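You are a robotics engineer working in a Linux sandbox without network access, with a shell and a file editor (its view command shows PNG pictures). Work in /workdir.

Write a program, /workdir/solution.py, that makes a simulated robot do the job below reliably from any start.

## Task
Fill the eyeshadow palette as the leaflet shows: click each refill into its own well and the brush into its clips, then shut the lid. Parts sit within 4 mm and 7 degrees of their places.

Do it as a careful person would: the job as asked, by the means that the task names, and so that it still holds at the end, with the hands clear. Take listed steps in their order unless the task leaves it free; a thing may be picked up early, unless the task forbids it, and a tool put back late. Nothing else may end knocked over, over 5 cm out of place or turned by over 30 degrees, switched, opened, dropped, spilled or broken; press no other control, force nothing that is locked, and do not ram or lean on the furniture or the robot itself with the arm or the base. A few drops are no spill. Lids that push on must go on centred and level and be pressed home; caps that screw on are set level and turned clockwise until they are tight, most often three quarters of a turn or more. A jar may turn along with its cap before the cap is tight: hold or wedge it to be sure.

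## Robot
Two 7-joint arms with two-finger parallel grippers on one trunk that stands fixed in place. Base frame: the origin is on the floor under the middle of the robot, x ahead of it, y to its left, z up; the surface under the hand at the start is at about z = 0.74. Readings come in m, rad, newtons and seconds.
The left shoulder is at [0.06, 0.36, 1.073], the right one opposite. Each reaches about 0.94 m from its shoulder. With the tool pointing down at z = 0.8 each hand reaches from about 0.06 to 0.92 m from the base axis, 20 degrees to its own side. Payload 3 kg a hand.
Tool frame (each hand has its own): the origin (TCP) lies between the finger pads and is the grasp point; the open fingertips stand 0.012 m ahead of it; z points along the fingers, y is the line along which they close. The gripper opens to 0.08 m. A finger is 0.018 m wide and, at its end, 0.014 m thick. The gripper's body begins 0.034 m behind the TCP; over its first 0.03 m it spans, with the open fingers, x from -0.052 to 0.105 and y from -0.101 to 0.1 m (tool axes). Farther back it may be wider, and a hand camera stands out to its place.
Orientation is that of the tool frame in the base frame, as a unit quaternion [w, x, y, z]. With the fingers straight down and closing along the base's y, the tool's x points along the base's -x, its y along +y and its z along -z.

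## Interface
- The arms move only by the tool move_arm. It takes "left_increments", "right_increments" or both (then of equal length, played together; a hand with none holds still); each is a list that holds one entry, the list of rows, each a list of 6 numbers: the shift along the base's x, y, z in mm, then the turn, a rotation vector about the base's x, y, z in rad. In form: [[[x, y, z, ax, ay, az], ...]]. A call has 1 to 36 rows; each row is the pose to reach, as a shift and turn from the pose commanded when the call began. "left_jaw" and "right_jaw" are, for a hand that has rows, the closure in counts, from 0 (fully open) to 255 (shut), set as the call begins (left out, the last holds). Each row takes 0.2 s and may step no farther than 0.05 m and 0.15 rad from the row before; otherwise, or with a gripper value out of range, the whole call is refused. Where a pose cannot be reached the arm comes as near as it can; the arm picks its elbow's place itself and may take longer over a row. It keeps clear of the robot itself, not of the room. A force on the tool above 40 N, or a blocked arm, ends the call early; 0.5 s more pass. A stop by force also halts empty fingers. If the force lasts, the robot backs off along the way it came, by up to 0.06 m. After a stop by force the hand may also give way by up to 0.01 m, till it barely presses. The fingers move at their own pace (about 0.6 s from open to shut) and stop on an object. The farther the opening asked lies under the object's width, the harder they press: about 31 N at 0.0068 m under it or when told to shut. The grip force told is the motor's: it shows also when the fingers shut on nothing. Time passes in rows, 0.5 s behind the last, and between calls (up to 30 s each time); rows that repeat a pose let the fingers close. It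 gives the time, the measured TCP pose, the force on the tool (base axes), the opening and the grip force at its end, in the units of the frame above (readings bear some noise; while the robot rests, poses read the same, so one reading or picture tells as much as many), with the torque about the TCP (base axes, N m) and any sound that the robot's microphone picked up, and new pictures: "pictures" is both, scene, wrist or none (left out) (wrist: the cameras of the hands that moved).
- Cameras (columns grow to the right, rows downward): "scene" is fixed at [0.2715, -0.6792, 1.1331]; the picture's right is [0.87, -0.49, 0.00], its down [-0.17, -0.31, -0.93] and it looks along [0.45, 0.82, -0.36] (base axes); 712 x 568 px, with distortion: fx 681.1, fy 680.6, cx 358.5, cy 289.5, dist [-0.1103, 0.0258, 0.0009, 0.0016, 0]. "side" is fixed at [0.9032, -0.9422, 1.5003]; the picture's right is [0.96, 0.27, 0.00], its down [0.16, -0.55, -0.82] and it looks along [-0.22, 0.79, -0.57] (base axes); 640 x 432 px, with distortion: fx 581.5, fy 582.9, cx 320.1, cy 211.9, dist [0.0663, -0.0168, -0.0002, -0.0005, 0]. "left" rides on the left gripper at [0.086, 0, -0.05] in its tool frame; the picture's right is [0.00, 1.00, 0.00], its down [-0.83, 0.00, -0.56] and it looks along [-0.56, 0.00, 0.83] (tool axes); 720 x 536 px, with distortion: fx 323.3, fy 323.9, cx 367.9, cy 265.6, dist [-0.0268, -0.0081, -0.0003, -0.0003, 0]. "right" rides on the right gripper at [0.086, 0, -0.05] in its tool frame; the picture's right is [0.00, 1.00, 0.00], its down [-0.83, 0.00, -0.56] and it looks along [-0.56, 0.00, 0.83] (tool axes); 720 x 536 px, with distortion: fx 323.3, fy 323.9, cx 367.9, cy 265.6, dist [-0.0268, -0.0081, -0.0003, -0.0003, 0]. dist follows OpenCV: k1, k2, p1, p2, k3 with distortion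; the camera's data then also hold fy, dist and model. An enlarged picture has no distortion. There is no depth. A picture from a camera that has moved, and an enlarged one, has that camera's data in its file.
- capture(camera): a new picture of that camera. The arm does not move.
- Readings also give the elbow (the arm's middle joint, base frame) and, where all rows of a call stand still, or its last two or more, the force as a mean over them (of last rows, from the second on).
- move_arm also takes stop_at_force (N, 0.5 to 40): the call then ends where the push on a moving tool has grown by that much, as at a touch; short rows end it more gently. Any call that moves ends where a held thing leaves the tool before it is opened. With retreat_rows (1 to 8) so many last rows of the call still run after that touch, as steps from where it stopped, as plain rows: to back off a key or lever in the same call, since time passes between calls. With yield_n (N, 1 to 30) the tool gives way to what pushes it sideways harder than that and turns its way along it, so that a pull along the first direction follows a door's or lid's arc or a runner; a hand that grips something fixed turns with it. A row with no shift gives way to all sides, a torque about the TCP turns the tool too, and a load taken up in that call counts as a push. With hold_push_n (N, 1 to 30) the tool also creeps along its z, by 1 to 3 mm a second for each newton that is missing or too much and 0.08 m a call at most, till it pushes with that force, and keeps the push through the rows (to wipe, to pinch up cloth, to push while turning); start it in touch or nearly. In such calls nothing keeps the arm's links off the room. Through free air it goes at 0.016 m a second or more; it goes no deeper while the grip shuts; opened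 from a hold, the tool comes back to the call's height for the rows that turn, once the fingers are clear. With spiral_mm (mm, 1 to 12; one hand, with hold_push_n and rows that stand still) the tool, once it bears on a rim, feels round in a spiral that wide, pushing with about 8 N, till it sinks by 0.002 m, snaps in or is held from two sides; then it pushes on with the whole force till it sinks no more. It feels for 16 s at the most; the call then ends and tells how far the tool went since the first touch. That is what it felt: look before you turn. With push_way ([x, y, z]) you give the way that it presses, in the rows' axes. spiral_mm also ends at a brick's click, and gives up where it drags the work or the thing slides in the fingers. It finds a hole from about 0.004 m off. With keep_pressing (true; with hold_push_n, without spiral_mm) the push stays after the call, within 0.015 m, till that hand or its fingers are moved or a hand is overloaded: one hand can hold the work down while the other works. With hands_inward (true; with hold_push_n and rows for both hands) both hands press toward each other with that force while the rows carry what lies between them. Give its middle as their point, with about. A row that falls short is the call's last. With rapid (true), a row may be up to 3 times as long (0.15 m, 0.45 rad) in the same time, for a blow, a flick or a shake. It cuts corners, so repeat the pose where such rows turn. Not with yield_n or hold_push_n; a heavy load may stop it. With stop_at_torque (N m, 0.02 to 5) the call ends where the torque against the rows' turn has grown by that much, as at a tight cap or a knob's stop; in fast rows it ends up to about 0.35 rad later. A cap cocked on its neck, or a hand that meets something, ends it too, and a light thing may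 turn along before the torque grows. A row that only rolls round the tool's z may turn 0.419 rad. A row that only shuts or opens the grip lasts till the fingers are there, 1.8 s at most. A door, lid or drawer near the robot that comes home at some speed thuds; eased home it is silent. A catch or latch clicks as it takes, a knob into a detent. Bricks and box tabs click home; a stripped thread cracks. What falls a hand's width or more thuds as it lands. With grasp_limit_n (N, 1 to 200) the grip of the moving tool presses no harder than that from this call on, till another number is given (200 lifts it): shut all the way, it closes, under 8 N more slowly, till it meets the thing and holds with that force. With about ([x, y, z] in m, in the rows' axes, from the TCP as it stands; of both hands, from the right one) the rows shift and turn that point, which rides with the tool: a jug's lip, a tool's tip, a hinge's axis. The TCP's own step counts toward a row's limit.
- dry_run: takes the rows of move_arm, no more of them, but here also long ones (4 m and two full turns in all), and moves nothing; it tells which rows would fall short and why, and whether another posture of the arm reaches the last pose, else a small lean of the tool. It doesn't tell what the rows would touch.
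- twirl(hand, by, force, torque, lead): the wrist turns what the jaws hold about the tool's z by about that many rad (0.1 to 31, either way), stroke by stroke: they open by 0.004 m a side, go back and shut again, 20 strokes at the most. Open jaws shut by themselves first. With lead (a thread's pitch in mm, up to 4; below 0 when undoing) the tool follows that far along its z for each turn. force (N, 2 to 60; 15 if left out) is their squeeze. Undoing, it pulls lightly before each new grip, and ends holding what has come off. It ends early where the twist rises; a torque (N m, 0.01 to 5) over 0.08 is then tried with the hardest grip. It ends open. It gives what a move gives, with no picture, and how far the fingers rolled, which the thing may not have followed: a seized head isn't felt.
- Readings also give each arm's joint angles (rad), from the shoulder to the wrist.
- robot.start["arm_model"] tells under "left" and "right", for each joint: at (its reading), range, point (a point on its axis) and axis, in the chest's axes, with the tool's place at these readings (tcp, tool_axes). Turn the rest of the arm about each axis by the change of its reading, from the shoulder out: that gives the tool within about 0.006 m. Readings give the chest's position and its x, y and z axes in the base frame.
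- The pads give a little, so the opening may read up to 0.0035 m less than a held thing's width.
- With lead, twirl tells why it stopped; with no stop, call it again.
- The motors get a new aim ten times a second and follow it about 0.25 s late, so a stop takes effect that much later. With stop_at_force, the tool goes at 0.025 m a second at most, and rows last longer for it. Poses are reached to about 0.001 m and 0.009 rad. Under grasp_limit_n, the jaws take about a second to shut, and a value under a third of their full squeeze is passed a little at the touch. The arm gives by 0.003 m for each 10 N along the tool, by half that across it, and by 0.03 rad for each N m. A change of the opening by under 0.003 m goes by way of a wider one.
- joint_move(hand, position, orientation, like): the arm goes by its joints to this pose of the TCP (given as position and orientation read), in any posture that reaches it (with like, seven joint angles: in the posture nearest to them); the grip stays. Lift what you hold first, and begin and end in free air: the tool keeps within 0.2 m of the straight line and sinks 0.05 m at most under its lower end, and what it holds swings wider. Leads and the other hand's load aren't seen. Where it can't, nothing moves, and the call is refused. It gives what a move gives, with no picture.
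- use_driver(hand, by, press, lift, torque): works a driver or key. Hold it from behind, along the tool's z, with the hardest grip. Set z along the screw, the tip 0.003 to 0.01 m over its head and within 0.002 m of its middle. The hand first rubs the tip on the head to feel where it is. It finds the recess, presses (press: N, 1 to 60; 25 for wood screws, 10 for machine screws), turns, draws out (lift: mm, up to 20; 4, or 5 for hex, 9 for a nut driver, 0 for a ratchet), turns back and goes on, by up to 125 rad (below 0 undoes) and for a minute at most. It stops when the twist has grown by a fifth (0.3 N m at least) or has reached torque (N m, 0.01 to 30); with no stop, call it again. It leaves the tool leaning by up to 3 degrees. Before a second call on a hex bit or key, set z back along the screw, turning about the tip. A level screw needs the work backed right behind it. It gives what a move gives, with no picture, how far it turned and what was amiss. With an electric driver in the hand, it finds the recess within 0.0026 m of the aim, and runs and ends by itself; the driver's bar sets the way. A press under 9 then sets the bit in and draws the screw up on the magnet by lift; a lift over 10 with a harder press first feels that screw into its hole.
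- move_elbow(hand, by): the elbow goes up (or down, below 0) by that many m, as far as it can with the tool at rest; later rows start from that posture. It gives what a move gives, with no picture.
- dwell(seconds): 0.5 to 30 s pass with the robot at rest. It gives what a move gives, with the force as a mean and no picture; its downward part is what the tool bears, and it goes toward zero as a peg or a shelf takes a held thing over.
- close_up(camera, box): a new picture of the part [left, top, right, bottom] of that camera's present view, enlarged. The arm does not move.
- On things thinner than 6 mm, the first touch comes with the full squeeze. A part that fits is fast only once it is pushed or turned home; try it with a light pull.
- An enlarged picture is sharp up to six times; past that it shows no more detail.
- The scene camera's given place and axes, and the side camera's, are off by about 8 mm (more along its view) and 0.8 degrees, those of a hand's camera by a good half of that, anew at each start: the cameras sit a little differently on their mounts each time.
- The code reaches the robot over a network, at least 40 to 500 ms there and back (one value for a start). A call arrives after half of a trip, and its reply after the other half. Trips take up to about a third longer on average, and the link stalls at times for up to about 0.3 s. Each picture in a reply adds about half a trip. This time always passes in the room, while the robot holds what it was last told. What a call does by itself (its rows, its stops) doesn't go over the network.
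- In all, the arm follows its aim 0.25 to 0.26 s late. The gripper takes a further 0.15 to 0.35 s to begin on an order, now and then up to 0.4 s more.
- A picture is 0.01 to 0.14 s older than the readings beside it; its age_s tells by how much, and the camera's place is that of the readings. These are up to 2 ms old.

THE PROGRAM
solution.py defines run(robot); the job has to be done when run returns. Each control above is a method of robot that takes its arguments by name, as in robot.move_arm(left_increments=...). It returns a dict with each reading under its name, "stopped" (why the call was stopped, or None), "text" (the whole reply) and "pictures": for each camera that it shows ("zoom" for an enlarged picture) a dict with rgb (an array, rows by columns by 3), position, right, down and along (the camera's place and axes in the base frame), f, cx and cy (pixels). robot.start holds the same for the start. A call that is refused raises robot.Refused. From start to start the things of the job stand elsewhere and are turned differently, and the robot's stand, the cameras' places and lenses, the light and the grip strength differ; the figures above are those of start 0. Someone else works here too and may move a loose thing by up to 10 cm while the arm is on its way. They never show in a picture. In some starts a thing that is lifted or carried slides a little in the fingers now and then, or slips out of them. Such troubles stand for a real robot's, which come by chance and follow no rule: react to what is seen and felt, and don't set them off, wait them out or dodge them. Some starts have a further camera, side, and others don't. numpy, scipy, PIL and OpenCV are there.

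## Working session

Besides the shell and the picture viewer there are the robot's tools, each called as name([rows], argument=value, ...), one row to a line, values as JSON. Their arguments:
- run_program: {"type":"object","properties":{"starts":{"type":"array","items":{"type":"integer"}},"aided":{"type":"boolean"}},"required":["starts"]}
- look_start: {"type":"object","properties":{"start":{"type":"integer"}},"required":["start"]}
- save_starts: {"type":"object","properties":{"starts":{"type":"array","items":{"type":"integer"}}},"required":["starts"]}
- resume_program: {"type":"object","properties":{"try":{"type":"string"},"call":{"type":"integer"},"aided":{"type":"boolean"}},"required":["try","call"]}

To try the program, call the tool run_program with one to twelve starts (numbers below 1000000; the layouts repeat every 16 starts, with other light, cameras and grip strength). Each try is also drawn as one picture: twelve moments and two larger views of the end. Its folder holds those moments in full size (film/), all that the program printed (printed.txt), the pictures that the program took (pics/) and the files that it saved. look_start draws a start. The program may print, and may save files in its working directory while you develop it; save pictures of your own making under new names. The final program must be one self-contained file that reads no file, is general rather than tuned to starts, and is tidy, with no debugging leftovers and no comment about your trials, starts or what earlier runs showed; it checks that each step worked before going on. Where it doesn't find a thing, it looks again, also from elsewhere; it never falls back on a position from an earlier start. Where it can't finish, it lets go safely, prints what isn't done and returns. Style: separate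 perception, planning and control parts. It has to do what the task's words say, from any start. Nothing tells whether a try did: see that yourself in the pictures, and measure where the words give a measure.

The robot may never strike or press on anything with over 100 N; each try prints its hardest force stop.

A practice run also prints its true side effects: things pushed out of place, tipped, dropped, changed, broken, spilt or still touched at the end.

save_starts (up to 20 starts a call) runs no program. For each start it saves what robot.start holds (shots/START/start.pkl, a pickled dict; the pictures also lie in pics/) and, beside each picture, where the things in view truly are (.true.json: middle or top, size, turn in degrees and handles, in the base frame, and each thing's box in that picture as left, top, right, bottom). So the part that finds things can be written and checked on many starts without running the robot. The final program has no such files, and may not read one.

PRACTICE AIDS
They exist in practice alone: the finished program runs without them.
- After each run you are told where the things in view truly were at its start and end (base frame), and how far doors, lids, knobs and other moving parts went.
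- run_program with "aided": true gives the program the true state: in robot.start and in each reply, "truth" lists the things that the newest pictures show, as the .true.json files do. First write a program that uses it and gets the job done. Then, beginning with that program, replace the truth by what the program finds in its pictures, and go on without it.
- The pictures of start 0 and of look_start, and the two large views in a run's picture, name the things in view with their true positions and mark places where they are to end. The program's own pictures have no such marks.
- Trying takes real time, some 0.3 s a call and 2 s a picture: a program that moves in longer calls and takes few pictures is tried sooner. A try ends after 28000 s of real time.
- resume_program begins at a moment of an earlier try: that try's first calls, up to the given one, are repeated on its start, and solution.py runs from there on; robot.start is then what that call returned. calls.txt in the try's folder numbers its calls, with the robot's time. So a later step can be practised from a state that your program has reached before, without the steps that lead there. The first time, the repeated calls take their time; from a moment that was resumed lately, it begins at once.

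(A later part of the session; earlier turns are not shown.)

```bash
cd /workdir; cat src/3_control.py; cat src/2_planning.py
```

```text
# ======================================================================================
# Control.  Stances become rows of move_arm, and what comes back is checked.
# ======================================================================================

GENTLE_GRIP, FULL_GRIP = 12, 200                                                          # N
FAST, CARRYING, SLOW, CREEPING, PRESSING = 40 * MM, 22 * MM, 6 * MM, 2 * MM, 0.5 * MM    # per row


class Setback(Exception):
    """A step did not go as planned."""


class Link:
    """The robot, with its latest readings and the sounds that it has heard."""

    def __init__(self, robot):
        self.robot, self.readings, self.sounds = robot, robot.start, []

    def call(self, control, **arguments):
        try:
            reply = getattr(self.robot, control)(**arguments)
        except self.robot.Refused as refusal:
            raise Setback(f"the robot refused {control}: {refusal}") from None
        if "left_position" in reply:
            self.readings = reply
        self.sounds += [line for line in reply["text"].splitlines() if line.startswith("heard")]
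        return reply

    def heard(self, *words):
        return any(word in sound for sound in self.sounds for word in words)


class Arm:
    """One arm with its gripper and camera."""

    def __init__(self, link, hand):
        self.link, self.hand, self.camera = link, hand, Camera()
        self.whole_view = self.camera_in_tool = None

    @property
    def tool(self):
        w, x, y, z = self.link.readings[self.hand + "_orientation"]
        return frame(self.link.readings[self.hand + "_position"], Rotation.from_quat([x, y, z, w]).as_matrix())

    @property
    def stance(self):
        return stances_of(self.hand, self.tool)[0]

    @property
    def opening(self):
        return self.link.readings[self.hand + "_grip_width"]

    def holds(self, name):
        squeezing = self.link.readings[self.hand + "_gripper_force"] > 5
        return squeezing and self.opening > 0.7 * width_of(name)

    def play(self, tools, opening=None, **limits):
        """One call through these poses of the tool; tells why it was stopped, if it was."""
        now = self.tool
        rows = [[*(tool[:3, 3] - now[:3, 3]) / MM, *rotation_vector(tool[:3, :3] @ now[:3, :3].T)] for tool in tools]
        arguments = {self.hand + "_increments": [np.array(rows).tolist()]}
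        if opening is not None:
            arguments[self.hand + "_jaw"] = round(255 * float(np.clip(1 - opening / WIDEST, 0, 1)))
        arguments.update({key: limit for key, limit in limits.items() if limit is not None})
        return self.link.call("move_arm", **arguments)["stopped"]

    def move(self, goal, pace, opening=None, stop_at_force=None):
        """Straight to a stance, easing in and out; tells whether it got there without such a touch."""
        start = self.stance
        rows = 1.5 * max(length(goal[:3] - start[:3]) / pace, length(goal[3:] - start[3:]) / min(0.11, 8 * pace))
        pieces = int(rows / 30) + 1
        times = np.linspace(0, 1, int(rows / pieces) + 3)[1:]
        for piece in range(pieces):
            shares = (piece + 3 * times ** 2 - 2 * times ** 3) / pieces
            stopped = self.play(tools_at(start + np.outer(shares, goal - start)), opening, stop_at_force=stop_at_force)
            if stopped and stop_at_force:
                return False
            if stopped:
                raise Setback(f"the {self.hand} arm was stopped: {stopped}")
        if effort(self.stance, goal) > 5 * MM:
            self.play(tools_at(np.linspace(self.stance, goal, 5)[1:]))
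        if effort(self.stance, goal) > 8 * MM:
            raise Setback(f"the {self.hand} arm fell short")
        return True

    @property
    def swivel(self):
        """How far the elbow has drifted round, out of the upright plane that the plans assume."""
        return abs(self.link.readings[self.hand + "_joint angles"][2])

    def untwist(self):
        """Brings the elbow back into that plane; for a hand that is parked."""
        readings, way = self.link.readings, abs(bearing(self.hand, origin(self.tool)))
        _, shoulder, _, elbow, _, wrist, _ = readings[self.hand + "_joint angles"]
        self.link.call("joint_move", hand=self.hand, position=list(readings[self.hand + "_position"]),
                       orientation=list(readings[self.hand + "_orientation"]),
                       like=[float(angle) for angle in (-way, shoulder, 0, elbow, 0, wrist, -way)])

    def set_fingers(self, opening, **limits):
        self.play([self.tool] * 2, opening, **limits)

    def press(self, direction, travel, force):
        """Creeps along a direction until it meets this force; tells whether it did."""
        steps = np.arange(1, min(int(travel / PRESSING), 36) + 1) * PRESSING
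        return bool(self.play([shift(*direction * step) @ self.tool for step in steps], stop_at_force=force))

    def drag(self, change):
        """Changes the stance by so much while the fingertips bear lightly on what is under them."""
        shares = np.linspace(0, 1, min(int(length(change[:3]) / (4 * MM)), 28) + 5)
        stances = self.stance + np.outer(np.r_[0, 0, shares], change)
        self.play(tools_at(stances), hold_push_n=3, push_way=[0, 0, -1])

    def view_of(self, picture, allowance):
        boxes = grown(finger_boxes(self.opening) + HAND_BOXES[:1], allowance)
        return View(picture, self.camera, placed(self.tool, boxes))

    def look(self):
        self.whole_view = self.view_of(self.link.call("capture", camera=self.hand)["pictures"][self.hand], 5 * MM)
        self.camera_in_tool = inverse(self.tool) @ self.whole_view.told
        return self.whole_view

    def look_at(self, point, radius):
        """An enlarged picture of what lies within a radius of a point."""
        if self.whole_view is None:
            self.look()
        seen = apply(inverse(self.tool @ self.camera_in_tool @ self.camera.mount), point)
        size = np.array(self.whole_view.raw.shape[1::-1])
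        half = size / 2 * np.clip(2 * radius * self.whole_view.lens[0, 0] / max(seen[2], 0.02) / size[1], 1 / 6, 0.95)
        middle = np.clip(self.whole_view.pixels(seen), half, size - half)
        part = [int(value) for value in (*(middle - half), *(middle + half))]
        return self.view_of(self.link.call("close_up", camera=self.hand, box=part)["pictures"]["zoom"], MM)


# ======================================================================================
# Planning.  A stance is x, y, z of the TCP, the tool's lean from upright (a level rotation
# vector) and its yaw, which counts whole turns as the wrist does.  A grip is the pose of
# a part in the tool's frame.
# ======================================================================================

HANDS = ("left", "right")
SHOULDERS = {"left": np.array([0.06, 0.36, 1.073]), "right": np.array([0.06, -0.36, 1.073])}
WRIST_MIDDLE, WRIST_PLAY = {"left": -np.pi / 4, "right": np.pi / 4}, 2.74
UPPER_ARM, FOREARM, LONGEST_STRETCH = 0.3266, 0.3928, 0.708
DOWNWARD = np.diag([-1.0, 1.0, -1.0, 1.0])
MARGINS = np.array([0.8] * 2 + [2] * 2 + [5] * len(HAND_BOXES) + [10]) * MM   # tips, shanks, hand, forearm
AMPLE, WIDEST = 12 * MM, 80 * MM
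BACK_OFF = 34 * MM

Option = namedtuple("Option", "cost hand grip stance opening")
Transfer = namedtuple("Transfer", "pick attitudes")     # how the part is laid down; None if it goes to its seat
Shove = namedtuple("Shove", "cost hand stance way from_above")
Stroke = namedtuple("Stroke", "cost hand entry stances")


class World:
    """What is known of the things on the table."""

    def __init__(self):
        self.table, self.wall = TABLE_HEIGHT, NEAREST_WALL
        self.case = self.leaflet = None
        self.lid_angles = [LID_OPEN]        # more than one while it is not known how far the lid has gone
        self.boards = []
        self.loose = {}
        self.seated = []

    def with_lid(self, *angles):
        other = copy.copy(self)
        other.lid_angles = angles
        return other

    def seat(self, name):
        return self.case @ seat_of(name)

    def tall_things(self, without=None):
        boxes = [] if self.leaflet is None else leaflet_boxes(self.leaflet)
        if self.case is None or without == LID:
            return boxes
        return boxes + [lid_box(lid_frame(self.case, angle)) for angle in self.lid_angles]

    def low_things(self, without=None):
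        parts = {**self.loose, **{name: self.seat(name) for name in self.seated}}
        return (self.boards + ([] if self.case is None else case_boxes(self.case))
                + [Box(pose, part_box(name).half) for name, pose in parts.items() if name != without])

    def things(self, without=None):
        return self.tall_things(without) + self.low_things(without)

    def obstacles(self, without=None):
        """The things and the room: the table, the wall on its left, the wall and the shelf behind it."""
        corner = shift(0.8 if self.leaflet is None else self.leaflet[0, 3], self.wall, self.table)
        spans = [((-700, 400), (-1500, 0), (-100, 0)), ((-1100, 400), (0, 100), (0, 1000)),
                 ((210, 400), (-1500, 0), (0, 1000)), ((30, 400), (-1500, 0), (600, 1000))]
        return self.things(without) + [box(*span, corner) for span in spans]


# ---- stances, reach and clearance ----------------------------------------------------

def tools_at(stances):
    stances = np.atleast_2d(stances)
    lean = Rotation.from_rotvec(np.c_[stances[:, 3:5], np.zeros(len(stances))])
    tools = np.tile(np.eye(4), (len(stances), 1, 1))
    tools[:, :3, :3] = (lean * Rotation.from_rotvec(np.outer(stances[:, 5], UP))).as_matrix()
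    tools[:, :3, 3] = stances[:, :3]
    return tools @ DOWNWARD


def bearing(hand, points):
    away = np.asarray(points)[..., :2] - SHOULDERS[hand][:2]
    return np.arctan2(away[..., 1], away[..., 0])


def stances_of(hand, tools):
    tools = np.reshape(tools, (-1, 4, 4))
    lean = unit(np.cross(UP, -tools[:, :3, 2])) * np.arccos(np.clip(-tools[:, 2, 2:3], -1, 1))
    ahead = Rotation.from_rotvec(-lean).apply(-tools[:, :3, 0])
    middle = bearing(hand, tools[:, :3, 3]) + WRIST_MIDDLE[hand]
    return np.c_[tools[:, :3, 3], lean[:, :2], middle + wrapped(np.arctan2(ahead[:, 1], ahead[:, 0]) - middle)]


def backed(stances, distance=BACK_OFF):
    """The stances drawn back, half along the fingers and half upward."""
    away = unit(UP - tools_at(stances)[:, :3, 2]) * distance
    return np.reshape(np.atleast_2d(stances) + np.c_[away, 0 * away], np.shape(stances))


def arm_at(hand, tools):
    """How much the arm has to spare (m) at these poses of the tool, and the poses of its forearm."""
    fingers = tools[:, :3, 2]
    flange = tools[:, :3, 3] - 0.207 * fingers - SHOULDERS[hand]
    outward = unit(flange - fingers * (flange * fingers).sum(1, keepdims=True))
    wrist = flange - 0.088 * outward
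    roll = np.arctan2(-(outward * tools[:, :3, 1]).sum(1), -(outward * tools[:, :3, 0]).sum(1))
    stretch = length(wrist)
    spare = np.minimum(LONGEST_STRETCH - stretch, 0.1 * (WRIST_PLAY - np.abs(wrapped(roll - WRIST_MIDDLE[hand]))))
    across = unit(np.cross(UP, wrist))
    at_wrist = np.arccos(np.clip((stretch ** 2 + FOREARM ** 2 - UPPER_ARM ** 2) / (2 * stretch * FOREARM), -1, 1))
    to_elbow = Rotation.from_rotvec(across * at_wrist[:, None]).apply(-unit(wrist))
    forearms = np.tile(np.eye(4), (len(tools), 1, 1))
    forearms[:, :3] = np.stack([to_elbow, across, np.cross(to_elbow, across),
                                SHOULDERS[hand] + wrist + 0.15 * to_elbow], 2)
    return spare, forearms


def gaps(poses, halves, obstacles):
    """For boxes at poses[i, j] with halves[j], the gap to the nearest obstacle, up to twice AMPLE."""
    result = np.full(poses.shape[:2], 2 * AMPLE)
    extents = (np.abs(poses[..., :3, :3]) @ halves[..., None])[..., 0] + 2 * AMPLE
    for pose, half in obstacles:
        near = (np.abs(poses[..., :3, 3] - pose[:3, 3]) < extents + np.abs(pose[:3, :3]) @ half).all(-1)
        if near.any():
            found = separation(poses[near], halves[near.nonzero()[1]], pose[None].repeat(near.sum(), 0), half[None])
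            result[near] = np.minimum(result[near], found)
    return result


def slack(hand, stances, opening, obstacles, held=None):
    """How much room (m) is left beyond the margins at each stance, and how much reach."""
    tools = tools_at(stances)
    spare, forearms = arm_at(hand, tools)
    boxes = finger_boxes(opening) + HAND_BOXES
    poses, halves = [tools @ b.pose for b in boxes] + [forearms], [b.half for b in boxes] + [(0.2, 0.1, 0.055)]
    margins = MARGINS
    if held is not None:
        poses, halves, margins = poses + [tools @ held.pose], halves + [held.half], np.r_[margins, 2 * MM]
    room = np.full(len(tools), -1.0)
    if (spare >= 0).any():
        room[spare >= 0] = (gaps(np.stack(poses, 1)[spare >= 0], np.array(halves), obstacles) - margins).min(1)
    return room, spare


def strain(room, spare):
    """The cost of being close to an obstacle or to the end of the arm's reach."""
    cost = 0.25 * np.clip(1 - room / 0.003, 0, 1) + 0.3 * np.clip(1 - spare / 0.025, 0, 1)
    return np.where((room >= 0) & (spare >= 0), cost, np.inf)


def cheapest_first(plans):
    return sorted((plan for plan in plans if np.isfinite(plan.cost)), key=lambda plan: plan.cost)


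def approach_strain(hand, stances, opening, obstacles):
    """strain at the stances, or infinity where the hand can't come to them from BACK_OFF."""
    cost = strain(*slack(hand, stances, opening, obstacles))
    for distance in (BACK_OFF, BACK_OFF / 2):
        free = np.isfinite(cost)
        if free.any():
            cost[free] += 0.3 * strain(*slack(hand, backed(stances[free], distance), opening, obstacles))
    return cost


# ---- paths ---------------------------------------------------------------------------

def effort(a, b):
    return length(b[..., :3] - a[..., :3]) + 0.1 * length(b[..., 3:] - a[..., 3:])


def densified(stances, step=0.008):
    pieces = [np.linspace(a, b, int(effort(a, b) / step) + 2) for a, b in zip(stances, stances[1:])]
    return np.concatenate(pieces)


def detours(hand, start, goal):
    """Lists of stances that may lead from one stance to another."""
    def raised(stance, height, pull=0.0):
        inward = unit((SHOULDERS[hand] - stance[:3]) * [1, 1, 0]) * pull
        return np.r_[stance[:2] + inward[:2], max(stance[2], height), stance[3:]]

    yield [start, goal]
    low = max(start[2], goal[2])
    for height in {low, low + 0.015, max(low, 0.85), max(low, 0.9), max(low, 0.96), max(low, 1.08)}:
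        for pull_start, pull_goal in itertools.product((0, 0.06, 0.14), repeat=2):
            yield [start, raised(start, height, pull_start), raised(goal, height, pull_goal), goal]
    for angle in np.arange(8) * np.pi / 4:
        way = np.array([np.cos(angle), np.sin(angle), 0, 0, 0, 0])
        aside = start + 0.025 * way
        for height in (low, max(low, 0.9)):
< truncated lines 319-440 >
...es[:, 5] - near[5])
    base = base + (0.5 * length(stances[:, 3:5]) + 0.02 * turning + np.where(keep_yaw & (turning > 0.6), np.inf, 0)).reshape(base.shape)
    costs = np.array([base + extra + approach_strain(hand, stances, opening, world.obstacles(name)).reshape(base.shape)
                      for opening, extra in openings])
    found = []
    for index, (grip, _) in enumerate(grips):
        wide, end = np.unravel_index(costs[:, index].argmin(), costs[:, index].shape)
        found.append(Option(costs[wide, index, end], hand, grip, stances[index * len(ends) + end], openings[wide][0]))
    return found


def width_of(name):
    return 2 * part_box(name).half[1]


def pick_options(world, name, hand, poses, grips, **yaw):
    openings = [(width_of(name) + 10 * MM, 0), (width_of(name) + 5 * MM, 0.2)]
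    return options(world, name, hand, poses, grips, openings, **yaw)


def seat_options(world, name, hand, grips, drops=(0, 1, 2, 3.5), **yaw):
    """Ways to let a part go over its seat: as low as the fingers can come beside its neighbours."""
    lowest = 4.5 * MM if name == BRUSH else WELL_DEPTH + 0.3 * MM
    poses = [(shift(z=lowest + drop * MM) @ world.seat(name), 0.1 * drop) for drop in drops]
    return options(world, name, hand, poses, [(grip, 0) for grip in grips], [(width_of(name) + 5 * MM, 0)], **yaw)


def free_spots(world, name):
    """Places on the bare table where a part can be laid down, and taken up again for its seat."""
    room = part_box(name).half[0] + 0.025
    places = np.array([[shift(x, y, world.table)] for x in np.arange(0.42, 0.72, 0.03) for y in np.arange(-0.36, 0.4, 0.03)])
    tall = world.with_lid(LID_OPEN, *world.lid_angles).tall_things()
    free = np.minimum(gaps(places, np.array([[room, room, 0.05]]), world.low_things(name)),
                      gaps(places, np.array([[0.1, 0.1, 0.25]]), tall)) > 0
    return places[free]


def resting(name, spot, attitude):
    """The pose of a part so turned, with its lowest point just above a spot."""
    return shift(z=np.abs(attitude[2, :3]) @ part_box(name).half + 0.5 * MM) @ spot @ attitude


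def rest_options(world, name, hand, grips, attitudes, near):
    """For each grip, a way to lay a part down on the table in one of the attitudes, not far from a stance."""
    def detour(spot):
        farthest = max(length((origin(spot) - shoulder)[:2]) for shoulder in SHOULDERS.values())
        return length(origin(spot) - near[:3]) + length(origin(spot) - origin(world.case)) + 4 * max(farthest - 0.74, 0)

    spots = sorted(free_spots(world, name), key=detour)
    poses = [(resting(name, spot @ turn(z=yaw), attitude), cost + detour(spot))
             for spot in spots[:3] + spots[6:30:8] for yaw in np.arange(0, 360, 30) * DEG for attitude, cost in attitudes]
    if not poses:
        return [Option(np.inf, hand, grip, near, WIDEST) for grip in grips]
    return options(world, name, hand, poses, [(grip, 0) for grip in grips], [(width_of(name) + 8 * MM, 0)], near)


def rated_picks(world, name, hand, grips, tried, near=None):
    """Ways to take a part up where it lies; those that were tried before cost more."""
    picks = pick_options(world, name, hand, [(world.loose[name], 0)], grips, near=near)
    return [pick._replace(cost=pick.cost + 0.6 * sum(hand == old.hand and effort(old.stance, pick.stance) < 0.02
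                                                     for old in tried)) for pick in picks]


def plan_relay(world, name, tried):
    """The pick after which a part can be laid down in the open, a quarter turn nearer to upright if it
    has fallen over.  None if there is none."""
    facing = 1 if name == BRUSH else world.loose[name][2, 2]
    if facing > 0.6:
        grips, attitudes = grips_for(name) + (end_grips() if name == BRUSH else []), UPRIGHT
    elif facing > -0.6:
        grips, attitudes = corner_grips(name), FROM_SIDE
    else:
        plain = [(grip_at(name, 0, depth), 1.6 / depth) for depth in (9, 4.2)]
        grips, attitudes = [(grip @ turn(x=np.pi), cost) for grip, cost in corner_grips(name) + plain], FROM_BACK
    best = np.inf, None
    for hand in HANDS:
        picks = cheapest_first(rated_picks(world, name, hand, grips, tried))[:4 if facing > 0.6 else None]
        if picks:
            places = rest_options(world, name, hand, [pick.grip for pick in picks], attitudes, picks[0].stance)
            for pick, place in zip(picks, places):
                if pick.cost + place.cost < best[0]:
                    best = pick.cost + place.cost, Transfer(pick, attitudes)
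    return best[1]


def plan_transfer(world, name, busy, tried):
    """The next pick of a loose part: for its seat if one grip serves both ends well, otherwise for a
    spot from which one does.  None if no hand can take it up."""
    if name != BRUSH and world.loose[name][2, 2] <= 0.6:
        return plan_relay(world, name, tried)
    grips = grips_for(name)
    picks, places = [], []
    for hand in HANDS:
        places += seat_options(world, name, hand, [grip for grip, _ in grips])
        near = min(places[-len(grips):], key=lambda place: place.cost).stance
        picks += rated_picks(world, name, hand, grips, tried, near)
    pick_costs = np.array([pick.cost + 0.1 * (pick.hand != busy) for pick in picks])
    place_costs = np.array([place.cost for place in places])
    direct = pick_costs + place_costs
    in_two_goes = pick_costs.min() + (place_costs + [cost for _, cost in grips] * len(HANDS)).min()
    if not np.isfinite(direct.min()):
        return plan_relay(world, name, tried)
    worth_two_goes = direct.min() > in_two_goes + 0.45 + 0.3 * len(tried)
    return worth_two_goes and plan_relay(world, name, tried) or Transfer(picks[direct.argmin()], None)


# ---- pressing and shoving with shut fingers ------------------------------------------

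def leaning_tools(most, step):
    """Axes of the tool at all yaws and leaning all ways up to an angle, with a cost for each."""
    leans = [lean for lean in itertools.product(np.arange(-most, most + 1, step) * DEG, repeat=2)
             if np.hypot(*lean) <= (most + step / 2) * DEG]
    tools = tools_at([(0, 0, 0, *lean, yaw) for lean in leans for yaw in np.arange(0, 360, 15) * DEG])
    return tools, np.arccos(np.clip(-tools[:, 2, 2], -1, 1)) + np.abs(tools[:, 2, :2]).min(1)


def tips_on_top(name, pose, axes):
    """The poses at which the lowest part of the fingertips is just above the middle of a part's top."""
    half = part_box(name).half
    rise = half[2] if name == BRUSH else half[np.abs(pose[2, :3]).argmax()] / np.abs(pose[2, :3]).max()
    lowest = np.c_[-np.clip(axes[:, 2, :2] / 0.03, -1, 1) * [8 * MM, 13 * MM], np.full(len(axes), FINGERTIP)]
    tools = axes.copy()
    tools[:, :3, 3] = origin(pose) + (rise + 2 * MM) * UP - (axes[:, :3, :3] @ lowest[..., None])[..., 0]
    return tools


def tips_beside_brush(pose, way, axes):
    """The poses at which the fingertips stand low behind the brush, to rake it this way."""
    corners = (CORNERS * [9, 14.5, 3] + [0, 0, 9]) * MM @ axes[:, :3, :3].transpose(0, 2, 1)
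    tools = axes.copy()
    tools[:, :3, 3] = origin(pose) - np.outer(BRUSH_RADIUS + 2 * MM + (corners @ way).max(1), way)
    tools[:, 2, 3] -= 3 * MM + corners[..., 2].min(1)
    return tools


def plan_press(world, name, stances_now, busy):
    """The hand and stance with which to press on a part; None for both if there are none."""
    axes, costs = leaning_tools(32, 8)
    best = np.inf, None, None
    for hand in HANDS:
        stances = stances_of(hand, tips_on_top(name, world.loose[name], axes))
        cost = (costs + approach_strain(hand, stances, 0, world.obstacles(name)) + 0.3 * (hand != busy)
                + 0.02 * np.abs(stances[:, 5] - stances_now[hand][5]))
        if cost.min() < best[0]:
            best = cost.min(), hand, stances[cost.argmin()]
    return best[1:]


def offset_from_seat(world, name):
    """How far a loose part lies beside and above its seat, and how far it is turned from it."""
    miss = inverse(world.seat(name)) @ world.loose[name]
    turned = (np.arccos(min(1, abs(miss[0, 0]))) if name == BRUSH
              else max(abs(wrapped(yaw_of(miss), np.pi / 2)), angle_between(miss[:3, 2], UP)))
    return length(miss[:2, 3]), miss[2, 3], turned


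def slide_to_seat(world, name):
    """The change of stance that slides a refill off the rim of its well, and a little farther."""
    seat, pose = world.seat(name), world.loose[name]
    way = (origin(seat) - origin(pose)) * [1, 1, 0]
    return np.r_[way + unit(way) * MM, 0, 0, wrapped(yaw_of(seat) - yaw_of(pose), np.pi / 2)]


def worth_of_shove(world, name, way):
    """What it costs to take a part up after it has slid along a way; infinity if it would hit something."""
    pose = world.loose[name]
    path = np.array([shift(*way * share + 1.5 * MM * UP) @ pose for share in np.linspace(0, 1, 12)])[:, None]
    room = gaps(path, part_box(name).half[None], world.things(name))[:, 0]
    if room.min() < min(room[0], 2 * MM) - 0.5 * MM:
        return np.inf
    ends = [shift(*way * share) @ pose @ turn(z=yaw) for share, yaw in ((0.75, -0.15), (1, 0.15))]
    grips = [(grip, cost) for grip, cost in grips_for(name) if cost < 0.85]
    picks = [min(pick.cost for hand in HANDS for pick in pick_options(world, name, hand, [(end, 0)], grips)) for end in ends]
    nearer = length(origin(ends[1])[:2] - [0.5, 0]) - length(origin(pose)[:2] - [0.5, 0])
    return np.mean(np.minimum(picks, 3 + 10 * nearer)) + 3 * length(way)


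def plan_shove(world, name):
    """How to bring out a part that no grip reaches: by dragging it with the fingertips on its top, or
    by raking the brush sideways.  None if it can't be done."""
    pose, obstacles = world.loose[name], world.obstacles(name)
    turns = np.arange(0, 360, 90 if name == BRUSH else 20)
    best = Shove(np.inf, *[None] * 4)
    for turned in turns:
        heading = (turn(z=yaw_of(pose) + turned * DEG))[:3, 0]
        from_above = name != BRUSH or turned % 180 == 0
        axes, costs = leaning_tools(50, 10) if from_above else leaning_tools(12, 6)
        tools = tips_on_top(name, pose, axes) if from_above else tips_beside_brush(pose, heading, axes)
        ways = [(worth_of_shove(world, name, heading * distance), heading * distance) for distance in (0.04, 0.08, 0.135)]
        for hand in HANDS if min(worth for worth, _ in ways) < best.cost else ():
            stances = stances_of(hand, tools)
            cost = costs + approach_strain(hand, stances, 0, obstacles) + 0.5 * from_above
            done = 0 * heading
            for worth, way in ways:
                for step in np.linspace(done, way, 4)[1:]:
                    free = np.isfinite(cost)
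                    cost[free] += 0.1 * strain(*slack(hand, stances[free] + np.r_[step, 0, 0, 0], 0, obstacles)) if free.any() else 0
                done = way
                if cost.min() + worth < best.cost:
                    best = Shove(cost.min() + worth, hand, stances[cost.argmin()], way, from_above)
    return best if np.isfinite(best.cost) else None


# ---- the lid -------------------------------------------------------------------------

LID_RAISED, WALL_OPENING = 85 * DEG, 16 * MM


def lid_gap(tools, lids, boxes):
    """The gaps between boxes that ride on the tools and the lid at these frames."""
    lid = lid_box(np.eye(4))
    return np.min([separation(tools @ b.pose, b.half[None], lids @ lid.pose, lid.half[None]) for b in boxes], 0)


def behind_lid(lids, axes, aside):
    """The poses at which shut fingers with these axes reach over the lid's edge and just touch its
    outside.  They start deep and slide toward the edge; sliding the other way would jam the lid."""
    overhang = np.clip(lids[:, :3, 2] @ axes[:3, 2], 0, 1)
    tools = np.tile(axes @ shift(z=-FINGERTIP), (len(lids), 1, 1))
    tools[:, :3, 3] += [apply(lid, (depth - LID_LENGTH, aside, LID_THICKNESS))
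                        for lid, depth in zip(lids, 14 * MM * np.sqrt(1 - overhang ** 2))]
    for step in 0.02 * 0.5 ** np.arange(9):
        tools[:, :3, 3] -= np.sign(lid_gap(tools, lids, finger_boxes(0)))[:, None] * step * lids[:, :3, 2]
    return tools


def stroke_along(world, hand, entry, tools, lids, opening, cost):
    stances = stances_of(hand, [entry, *tools])
    room, spare = slack(hand, stances, opening, world.obstacles(LID))
    room = min(room.min(), lid_gap(tools, lids, HAND_BOXES).min() - 5 * MM)
    cost += strain(room, spare.min()) if np.abs(np.diff(stances[:, 5])).max() < 1 else np.inf
    return Stroke(cost, hand, stances[0], stances[1:])


def plan_pushes(world, start):
    """Ways to push the lid shut from behind, from an angle on."""
    lids = np.array([lid_frame(world.case, angle) for angle in np.linspace(start + 6 * DEG, 0, 45)])
    strokes = []
    for hand, quarter, lean, aside in itertools.product(HANDS, range(4), (0, 10 * DEG, 20 * DEG), (0, -0.03, 0.03)):
        way = bearing(hand, origin(world.case))
        axes = turn(lean * np.sin(way), -lean * np.cos(way)) @ turn(z=yaw_of(world.case) + quarter * np.pi / 2)
        tools = behind_lid(lids, axes @ DOWNWARD, aside)
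        cost = lean + 5 * abs(aside) + 0.1 * (quarter % 2)
        strokes.append(stroke_along(world, hand, tools[0] @ shift(z=-BACK_OFF), tools, lids, 0, cost))
    return cheapest_first(strokes)


def plan_swings(world):
    """Ways to hold the lid by a side wall, from inside, all the way from raised to open."""
    lids = np.array([lid_frame(world.case, angle) for angle in np.linspace(LID_RAISED, LID_OPEN, 16)])
    strokes = []
    for hand, side, slant, flip in itertools.product(HANDS, (-1, 1), np.array([25, 35, 45]) * DEG, (0, np.pi)):
        tip = shift(36 * MM - LID_LENGTH, side * (CASE_HALF[1] - MM), 13 * MM - 9 * MM * np.sin(slant))
        hold = tip @ turn(y=slant) @ turn(z=flip) @ shift(z=-FINGERTIP)
        entry = lids[0] @ shift(z=-0.028) @ hold
        strokes.append(stroke_along(world, hand, entry, lids @ hold, lids, WALL_OPENING, abs(slant - 40 * DEG)))
    return cheapest_first(strokes)


# ---- the choice of means -------------------------------------------------------------

def choose_means(world, name, busy, tried, used):
    """Whether to take a part as it lies, raise the lid to get at it, or shove it out first; and the
    plan for that, which is None if nothing will do.  Means that were used before cost more."""
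    transfer = plan_transfer(world.with_lid(LID_OPEN), name, busy, tried)
    choices = [(transfer.pick.cost if transfer else np.inf, "take", transfer)]
    if choices[0][0] > 1.2:
        relay = plan_relay(world.with_lid(LID_RAISED), name, tried) if plan_swings(world) else None
        shove = plan_shove(world, name)
        choices += [(relay.pick.cost + 1 if relay else np.inf, "raise the lid", relay),
                    (shove.cost + 0.4 if shove else np.inf, "shove", shove)]
    return min(choices, key=lambda choice: choice[0] + 0.3 * used.count(choice[1]))[1:]
```

```bash
cd /workdir; cat dev/dbg.py; sed -n 70,150p runs/017_start19/log.txt | cut -c1-260
```

```text
# ---- development hooks
import pickle, traceback
np.set_printoptions(precision=2, suppress=True, linewidth=170)
DBG = dict(n=0, job=None, truth={})
import builtins
def print(*a):
    with open('log.txt', 'a') as f: builtins.print(*a, file=f)
    if str(a[0]).startswith(('not done', 'the palette')): builtins.print(*a)
def _wrap(cls, name, after=None, before=None):
    orig = getattr(cls, name)
    def f(self, *a, **k):
        if before: before(self, *a, **k)
        r = orig(self, *a, **k)
        if after: after(self, r, *a, **k)
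        return r
    setattr(cls, name, f)
def _call(link, reply, control, **k):
    DBG['n'] += 1
    for t in reply.get('truth') or []: DBG['truth'][t['name'].replace(' eyeshadow refill', '').replace('eyeshadow ', '')] = t
    extra = [l for l in reply['text'].split('\n') if l.startswith('heard') or 'short' in l or 'note' in l]
    if reply.get('stopped') and 'as much as was asked' not in reply['stopped'] or extra: print('   call', DBG['n'], control, str(reply.get('stopped'))[:100].replace('the force on the tool changed by as much as was asked','F'), [e[:100] for e in extra])
    for cam, pic in (reply.get('pictures') or {}).items():
        j = DBG['job']; w = j.world
        info = {k2: v for k2, v in pic.items() if k2 != 'rgb'}; info['png'] = cv2.imencode('.png', pic['rgb'])[1]
        pickle.dump(dict(pic=info, hand=k['camera'], reading={a: b for a, b in link.readings.items() if a not in ('pictures', 'arm_model')}, truth=dict(DBG['truth']),
                         cams={h: (a.camera.mount, a.camera.white) for h, a in j.arms.items()}, held=j.held,
                         world=dict(table=w.table, wall=w.wall, case=w.case, leaflet=w.leaflet, boards=[tuple(b) for b in w.boards], loose=dict(w.loose), seated=list(w.seated))),
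                    open(f"v{DBG['n']:03d}.pkl", 'wb'))
_wrap(Link, 'call', _call)
def _init(self, r, *a): DBG['job'] = self
_wrap(Job, '__init__', _init)
def _p(T): return 'None' if T is None else f"{(origin(T)*1000).round(1)} tilt {np.degrees(angle_between(T[:3,2],UP)):.1f} yaw {np.degrees(yaw_of(T)):.0f}"
_wrap(Job, 'examine', lambda s, r, n, spots, **k: print(' examine', DBG['n'], n, len(spots), _p(s.world.loose.get(n)), DBG['truth'].get(n, {}).get('centre', '')))
_wrap(Job, 'calibrate_cameras', lambda s, r: print(' calib', _p(s.world.case), round(s.world.wall, 2), [(a.camera.mount[:3, 3] * 1000).round(1) for a in s.arms.values()]))
def _g(grip): g = inverse(grip); return f"grip{(grip[:3,3]*1000).round(1)} p{np.degrees(np.arcsin(-g[0,2] if abs(g[0,0])>abs(g[1,0]) else -g[1,2])):.1f}"
_wrap(Job, 'pick', lambda s, r, n, o: print('  held w', s.arm.opening, _p(s.world.loose[n])), lambda s, n, o: print(' pick', DBG['n'], n, o.hand, _g(o.grip), o.stance, round(o.cost, 2)))
def _aim(s, o, n, near):
    miss = inverse(tools_at(o.stance)[0] @ o.grip) @ s.arm.tool @ o.grip
    print('  aim', DBG['n'], _g(o.grip), 'miss', (miss[:3, 3] * 1000).round(2), np.degrees(rotation_vector(miss[:3, :3])).round(1), 'drop', round(((tools_at(o.stance)[0] @ o.grip)[2, 3] - s.world.seat(n)[2, 3]) * 1000, 1))
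_wrap(Job, 'aim_at_seat', _aim)
_wrap(Job, 'click_home', None, lambda s, n: print('  before press', (np.array(offset_from_seat(s.world, n)) * [1000, 1000, 57.3]).round(2)))
_wrap(Arm, 'press', lambda s, r, *a: print('  press', r, s.stance[2].round(4), s.link.readings[s.hand + '_force']))
_wrap(Job, 'lay_down', None, lambda s, o: print(' lay', DBG['n'], len(o)))
_wrap(Job, 'shove', lambda s, r, n, p: print('  shoved to', DBG['n'], _p(s.world.loose[n])), lambda s, n, p: print(' shove', DBG['n'], n, _p(s.world.loose[n]), *p))
_wrap(Arm, 'drag', lambda s, r, c: print('  dragged', c * 1000, s.stance * 1000, s.link.readings[s.hand + '_force'], s.link.readings['text'][:120].replace('\n', ' ')))
_wrap(Job, 'check_case', lambda s, r, n: print(' case', DBG['n'], _p(s.world.case), DBG['truth'].get('palette case', {}).get('centre')))
_wrap(Arm, 'untwist', lambda s, r: s.swivel > .15 and print('   untwisted', s.hand, np.array(s.link.readings[s.hand + '_joint angles'])))
_wrap(Job, 'begin_stroke', lambda s, r, *a: print(' stroke', DBG['n'], r.hand, round(r.cost, 2), r.stances[0], r.stances[-1]))
_wrap(Job, 'sweep', lambda s, r, *a: print('  swept', DBG['n'], s.arm.stance * 1000, s.link.readings[s.busy + '_force'], s.arm.opening, s.link.readings[s.busy + '_gripper_force']))
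  dragged [-79.32 -10.41   0.     0.     0.     0.  ] [ 798.7   390.    768.9  -351.89 -346.28 -787.84] [0.1, -0.3, 3.1] t: 543.1 left_position: [0.7987, 0.39, 0.7689] left_orientation: [0.225, 0.372, 0.895, -0.095] left_force: [0.1, -0.3, 3
  shoved to 225 [797.7 391.  747.8] tilt 0.2 yaw 87
 examine 229 brown 1 [801.2 392.7 748.1] tilt 0.0 yaw 87 [0.801, 0.392, 0.747]
 pick 229 brown left grip[ 0.   0.  14.8] p-0.0 [ 0.8   0.39  0.76  0.   -0.   -0.04] 0.41
  held w 0.0311 [800.9 392.3 747.5] tilt 0.1 yaw 87
  aim 238 grip[ 0.5  0.3 14.9] p0.6 miss [-1.12 -0.52 20.05] [-0.1 -1.  -0.1] drop 5.3
  aim 241 grip[ 1.2  0.3 14.6] p-0.6 miss [ 0.49  0.74 -0.83] [0.3 1.1 0.1] drop 5.8
  aim 243 grip[ 0.9 -0.4 14.6] p-1.1 miss [-0.17  0.65 -0.96] [-0.2  0.8 -0.3] drop 5.8
  before press [0.14 1.67 0.51]
   call 249 move_arm stopped in row 7 (left hand): F; the commanded p ['heard: snap']
  press True 0.7758 [-0.1, 0.2, 0.3]
done: putting in the brown
 pick 250 orange left grip[ 1.3  0.  16.7] p-16.0 [ 0.66  0.28  0.76 -0.29  0.14 -2.04] 1.13
setback: the orange lies otherwise than expected
 examine 254 orange 1 [657.2 280.7 747.9] tilt 0.1 yaw 153 [0.657, 0.28, 0.747]
 pick 254 orange left grip[ 0.   0.  14.8] p-0.0 [ 0.66  0.28  0.76 -0.   -0.   -0.46] 0.52
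  held w 0.0307 [656.9 280.5 747.8] tilt 0.3 yaw 153
  aim 262 grip[-0.8  0.3 15.2] p0.2 miss [ 0.22  0.68 19.6 ] [ 0.1 -0.4  0.2] drop 5.3
  aim 265 grip[-1.1  0.1 15. ] p0.5 miss [ 1.94 -0.17  0.77] [-0.8 -0.  -0.2] drop 5.3
  aim 267 grip[-0.7  0.1 15.2] p-1.4 miss [-1.36 -0.35 -1.2 ] [-0.7  2.2 -0.7] drop 5.8
  aim 269 grip[-0.6 -0.  15.3] p-1.4 miss [-0.35 -0.21  0.19] [ 0.5 -0.  -0.6] drop 5.3
  before press [0.34 1.35 0.35]
   call 275 move_arm stopped in row 10 (left hand): F; the commanded  ['heard: snap']
  press True 0.7756 [0.8, -0.4, 0.8]
done: putting in the orange
 stroke 278 left 0.09 [ 0.65  0.09  0.85 -0.02 -1.05 -0.01] [ 0.71  0.09  0.83 -0.01 -0.35 -0.01]
  swept 279 [ 715.1    84.8   832.1    -7.18 -345.69  -18.27] [0.1, 0.7, 0.4] 0.0161 0.1
  swept 281 [  653.6     86.2    847.1    -12.36 -1051.61   -11.56] [-1.3, 1.5, 4.7] 0.0024 12.2
 pick 283 brush left grip[41.4  7.3  9. ] p-0.0 [ 0.77  0.07  0.75 -0.   -0.    0.14] 1.88
   call 284 move_arm None ['left hand out of reach, approached as far as the arm can: row 10 (row 10: joint 1 at its end (1 is a']
setback: the robot refused move_arm: row 1 steps farther than a row can; nothing moved
 pick 284 brush left grip[41.4  7.3  9. ] p-0.0 [ 0.77  0.07  0.75 -0.   -0.    0.14] 2.48
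  held w 0.0097 [730.4  74.5 744.1] tilt 2.5 yaw -2
 lay 293 1
setback: no free path for the left hand
 lay 293 7
   untwisted left [-0.38 -0.79  0.18  2.81  0.14  1.11 -0.31]
 examine 309 brush 1 [728.5  69.9 746. ] tilt 0.5 yaw 3 [0.728, 0.07, 0.745]
 pick 309 brush left grip[-11.   0.   8.] p-0.0 [ 0.74  0.07  0.75 -0.01 -0.01 -3.09] 0.86
setback: the fingers met something on the way to the brush
 examine 325 brush 1 [728.3  69.7 746.1] tilt 0.5 yaw 3 [0.728, 0.07, 0.745]
 pick 325 brush left grip[11.  0.  9.] p-0.0 [0.74 0.07 0.76 0.13 0.   0.05] 1.42
  held w 0.0095 [728.4  69.6 746. ] tilt 0.4 yaw 3
 lay 333 1
 examine 345 brush 1 [448.5 116.1 746.3] tilt 0.4 yaw 1 [0.448, 0.116, 0.745]
 stroke 347 left 0.09 [ 0.66  0.22  0.85 -0.02 -1.05 -0.01] [ 0.72  0.22  0.83 -0.01 -0.35 -0.01]
  swept 348 [ 716.4   222.4   831.2    -3.8  -351.99  -10.16] [0.5, 0.9, -0.1] 0.016 0.1
  swept 349 [  654.7    222.8    847.7    -15.96 -1047.08   -18.48] [-0.7, 0.2, 0.1] 0.016 0.1
 pick 351 brush left grip[0. 0. 9.] p-0.0 [ 0.45  0.12  0.76 -0.01  0.   -3.12] 0.57
  held w 0.0097 [448.8 116.3 746.3] tilt 0.5 yaw 1
  aim 362 grip[-0.3 -0.2  8.9] p0.2 miss [ 1.93  0.51 19.35] [ 0.1 -0.4  0.7] drop 6.0
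  aim 365 grip[-0.5  0.2  9. ] p0.2 miss [ 2.99 -0.13  0.28] [-0.3  0.2 -0.8] drop 6.0
  aim 367 grip[-0.6  0.   9. ] p0.3 miss [-2.29  0.86 -1.03] [ 0.1 -0.3  0.2] drop 6.0
  aim 369 grip[-0.1  0.3  9.1] p0.1 miss [2.17 0.11 1.01] [ 0.1  0.2 -0.4] drop 6.0
 shove 372 brush [558.4 156.4 761.6] tilt 0.0 yaw 89 1.3052256287731971 left [ 0.56  0.16  0.78  0.   -0.    0.  ] [0.   0.13 0.  ] True
   call 376 move_arm stopped in row 6 (left hand): F; the commanded p ['heard: snap']
  press True 0.7791 [-0.2, 0.8, 0.6]
  dragged [  2.78 134.97   0.     0.     0.     0.  ] [560.5  291.2  759.5    6.    -3.99   2.  ] [0.4, 1.6, 0.3] t: 950.9 left_position: [0.5605, 0.2912, 0.7595] left_orientation: [0.002, -0.001, 1.0, 0.003] left_force: [0.4, 1.6, 0.
  shoved to 378 [560.5 291.2 761.6] tilt 0.0 yaw 89
 examine 384 brush 1 None [0.559, 0.157, 0.761]
 examine 410 brush 3 None [0.559, 0.157, 0.761]
setback: the brush was not found
 examine 435 brush 3 None [0.559, 0.157, 0.761]
setback: the brush was not found
 examine 459 brush 3 None [0.559, 0.157, 0.761]
setback: the brush was not found
 examine 484 brush 3 None [0.559, 0.157, 0.761]
setback: the brush was not found
 examine 508 brush 3 None [0.559, 0.157, 0.761]
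setback: the brush was not found
 examine 535 brush 3 None [0.559, 0.157, 0.761]
setback: the brush was not found
not done: putting in the brush, shutting the lid
```

```bash
cd /workdir; sed -n 180,312p src/2_planning.py
```

```text
        for pull_start, pull_goal in itertools.product((0, 0.06, 0.14), repeat=2):
            yield [start, raised(start, height, pull_start), raised(goal, height, pull_goal), goal]
    for angle in np.arange(8) * np.pi / 4:
        way = np.array([np.cos(angle), np.sin(angle), 0, 0, 0, 0])
        aside = start + 0.025 * way
        for height in (low, max(low, 0.9)):
            yield [start, aside, raised(aside, height), raised(goal, height), goal]
        for distance, turned in itertools.product((0.08, 0.16, 0.25), (0, 1)):
            via = np.r_[goal[:2], low + 0.004, start[3:] + turned * (goal - start)[3:]] + distance * way
            if via[0] > 0.38:
                yield [start, raised(start, low), via, goal]
                yield [start, raised(start, low), via, np.r_[via[:3], goal[3:]], goal]


def plan_path(hand, start, goal, opening, obstacles, held=None):
    """A free path as a list of stances; a part is carried as low as it can be.  None if there is none."""
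    def cost(path):
        path = np.array(path)
        return effort(path[:-1], path[1:]).sum() + 0.01 * len(path) + (held is not None) * 4 * path[:, 2].max()

    ends = np.array([start, goal])
    room_at_ends, spare_at_ends = slack(hand, ends, opening, obstacles, held)
    for path in sorted(detours(hand, start, goal), key=cost):
        stances = densified(path)
        room, spare = slack(hand, stances, opening, obstacles, held)
        from_ends = effort(stances[:, None], ends)
        if ((room >= np.minimum(0.6 * AMPLE, (room_at_ends - MM + 0.12 * from_ends).min(1))).all()
                and (spare >= np.minimum(0, (spare_at_ends - MM + 0.05 * from_ends).min(1))).all()):
            return [b for a, b in zip(path, path[1:]) if effort(a, b) > 1e-6]
    return None


# ---- looking -------------------------------------------------------------------------

EYE = np.array([0.086, 0, -0.05])


def viewing_stance(hand, point, distance, swing, pitch, roll=0.0, aside=0.0):
    """The stance from which the hand's camera has a point in view, ahead of the fingers."""
    axes = turn(z=bearing(hand, point) + swing) @ turn(y=pitch) @ turn(x=roll) @ DOWNWARD
    sight = unit(np.array([-0.56, aside, 0.83])) * distance
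    return stances_of(hand, shift(*point) @ axes @ shift(*-(EYE + sight)))[0]


def eyes_at(stances):
    return (tools_at(stances) @ np.r_[EYE, 1])[:, :3]


def plan_calibration(world, hand):
    """Stances that show the case from sides as different as the arm allows."""
    chosen = []
    for swing, pitch, roll, aside in ((0, -0.4, 0, 0), (1.1, 0.1, 0.3, 0.35), (0.5, 0.45, 0, 0),
                                      (-0.5, 0.4, -0.25, 0.3), (-1.1, 0, -0.3, -0.35), (-0.2, -0.15, 0.35, -0.4)):
        stances = np.array([viewing_stance(hand, origin(world.case), distance, swing * share, pitch * share - outward,
                                           roll * share, aside)
                            for share in (1, 0.6) for outward in (0, 0.2, 0.4) for distance in (0.2, 0.24, 0.29, 0.34)])
        room, spare = slack(hand, stances, 0.08, grown(world.obstacles(), 0.02))
        chosen += list(stances[(room >= 0) & (spare >= 0) & (stances[:, 2] > world.table + 0.09)][:1])
    return chosen


def plan_look(world, point, stances_now, busy, other_eye=None):
    """The hand and stance for a close, slanting look at a point; from another side than other_eye, if given."""
    best = (np.inf, None, None)
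    settings = np.array(list(itertools.product((0.17, 0.22, 0.3), np.arange(-3, 3.1, 0.5), (0.15, -0.1, -0.35))))
    for hand in stances_now:
        stances = np.array([viewing_stance(hand, point, *setting) for setting in settings])
        room, spare = slack(hand, stances, 0.08, grown(world.obstacles(), 0.015))
        eyes = eyes_at(stances)
        cost = (strain(room, spare) + 3 * settings[:, 0] + np.abs(settings[:, 2] + 0.1) + 0.4 * (hand != busy)
                + 0.6 * effort(stances, stances_now[hand]))
        around = point + CORNERS * [0.02, 0.02, 0]
        cost += [2 * blocked(eye, around, world.tall_things()).mean() for eye in eyes]
        if other_eye is not None:
            cost += 4 * np.clip(0.7 - angle_between(eyes - point, other_eye - point), 0, 1)
        if cost.min() < best[0]:
            best = cost.min(), hand, stances[cost.argmin()]
    return best[1:]


# ---- picking and placing -------------------------------------------------------------

UPRIGHT = [(np.eye(4), 0)]
FROM_SIDE = UPRIGHT + [(turn(y=tilt * DEG), 0.4) for tilt in (-10, 10)]
FROM_BACK = [(turn(y=np.pi / 2) @ attitude, cost) for attitude, cost in FROM_SIDE] + [(turn(x=np.pi), 5)]


def grip_at(name, pitch, depth, offset=0, askew=0.0):
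    """The grip that reaches so many mm under a refill's top or the brush's axis, so far from its middle."""
    tip = (0 if name == BRUSH else REFILL_HALF[2]) - (depth - 7.5 * abs(np.sin(pitch))) * MM
    return inverse(level(offset * MM, 0, tip, askew) @ turn(y=pitch) @ DOWNWARD @ shift(z=-FINGERTIP))


def grips_for(name):
    """The grips to try on a part, each with a cost: upright, deep and central ones are best."""
    depths, offsets = ((4, 3, 2), (0, -11, 11, -23, 23)) if name == BRUSH else ((9, 7, 5.5, 4.2), (0,))
    return [(grip_at(name, pitch, depth, offset), 1.2 * abs(pitch) + 1.6 / depth + 0.02 * abs(offset))
            for pitch, depth, offset in itertools.product(np.arange(-32, 41, 8) * DEG, depths, offsets)]


def end_grips():
    """Grips that will do to lift the brush out of a corner."""
    return [(grip_at(BRUSH, pitch * DEG, 3, offset, askew * DEG), 1.3 + 0.02 * abs(pitch) + 0.03 * abs(askew))
            for pitch, offset, askew in itertools.product(range(-24, 25, 8), (-42, 42), (0, -10, 10))]


def corner_grips(name):
    """Grips over an edge of a refill, with which it can lie flat as well as stand on its side."""
    return [(grip_at(name, pitch * DEG, depth, np.sign(pitch) * offset), 1.6 / depth + 0.03 * offset)
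            for pitch, depth, offset in itertools.product((-38, -30, 38, 46), (10, 8), (4, 8, 11))]


def likenesses(name):
    """The turns that leave a part as it is, each with a cost."""
    if name == BRUSH:
        return [(turn(z=flip) @ turn(x=roll * DEG), 0.02 * abs(roll)) for flip in (0, np.pi) for roll in (0, -8, 8, -16, 16)]
    return [(turn(z=k * np.pi / 2), 0) for k in range(4)]


def options(world, name, hand, poses, grips, openings, near=None, keep_yaw=False):
    """For each grip, the cheapest way for the hand to have the part at one of the poses, as an Option.
    The poses, the grips and the openings come in pairs with their costs; a yaw like that of the stance
    `near` is preferred, or even kept."""
    ends = [(pose @ like, cost + extra) for pose, cost in poses for like, extra in likenesses(name)]
    tools = np.array([pose for pose, _ in ends]) @ np.array([inverse(grip) for grip, _ in grips])[:, None]
    stances = stances_of(hand, tools)
    base = np.add.outer([cost for _, cost in grips], [cost for _, cost in ends])
    turning = 0 if near is None else np.abs(stances[:, 5] - near[5])
    base = base + (0.5 * length(stances[:, 3:5]) + 0.02 * turning + np.where(keep_yaw & (turning > 0.6), np.inf, 0)).reshape(base.shape)
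    costs = np.array([base + extra + approach_strain(hand, stances, opening, world.obstacles(name)).reshape(base.shape)
                      for opening, extra in openings])
    found = []
    for index, (grip, _) in enumerate(grips):
```

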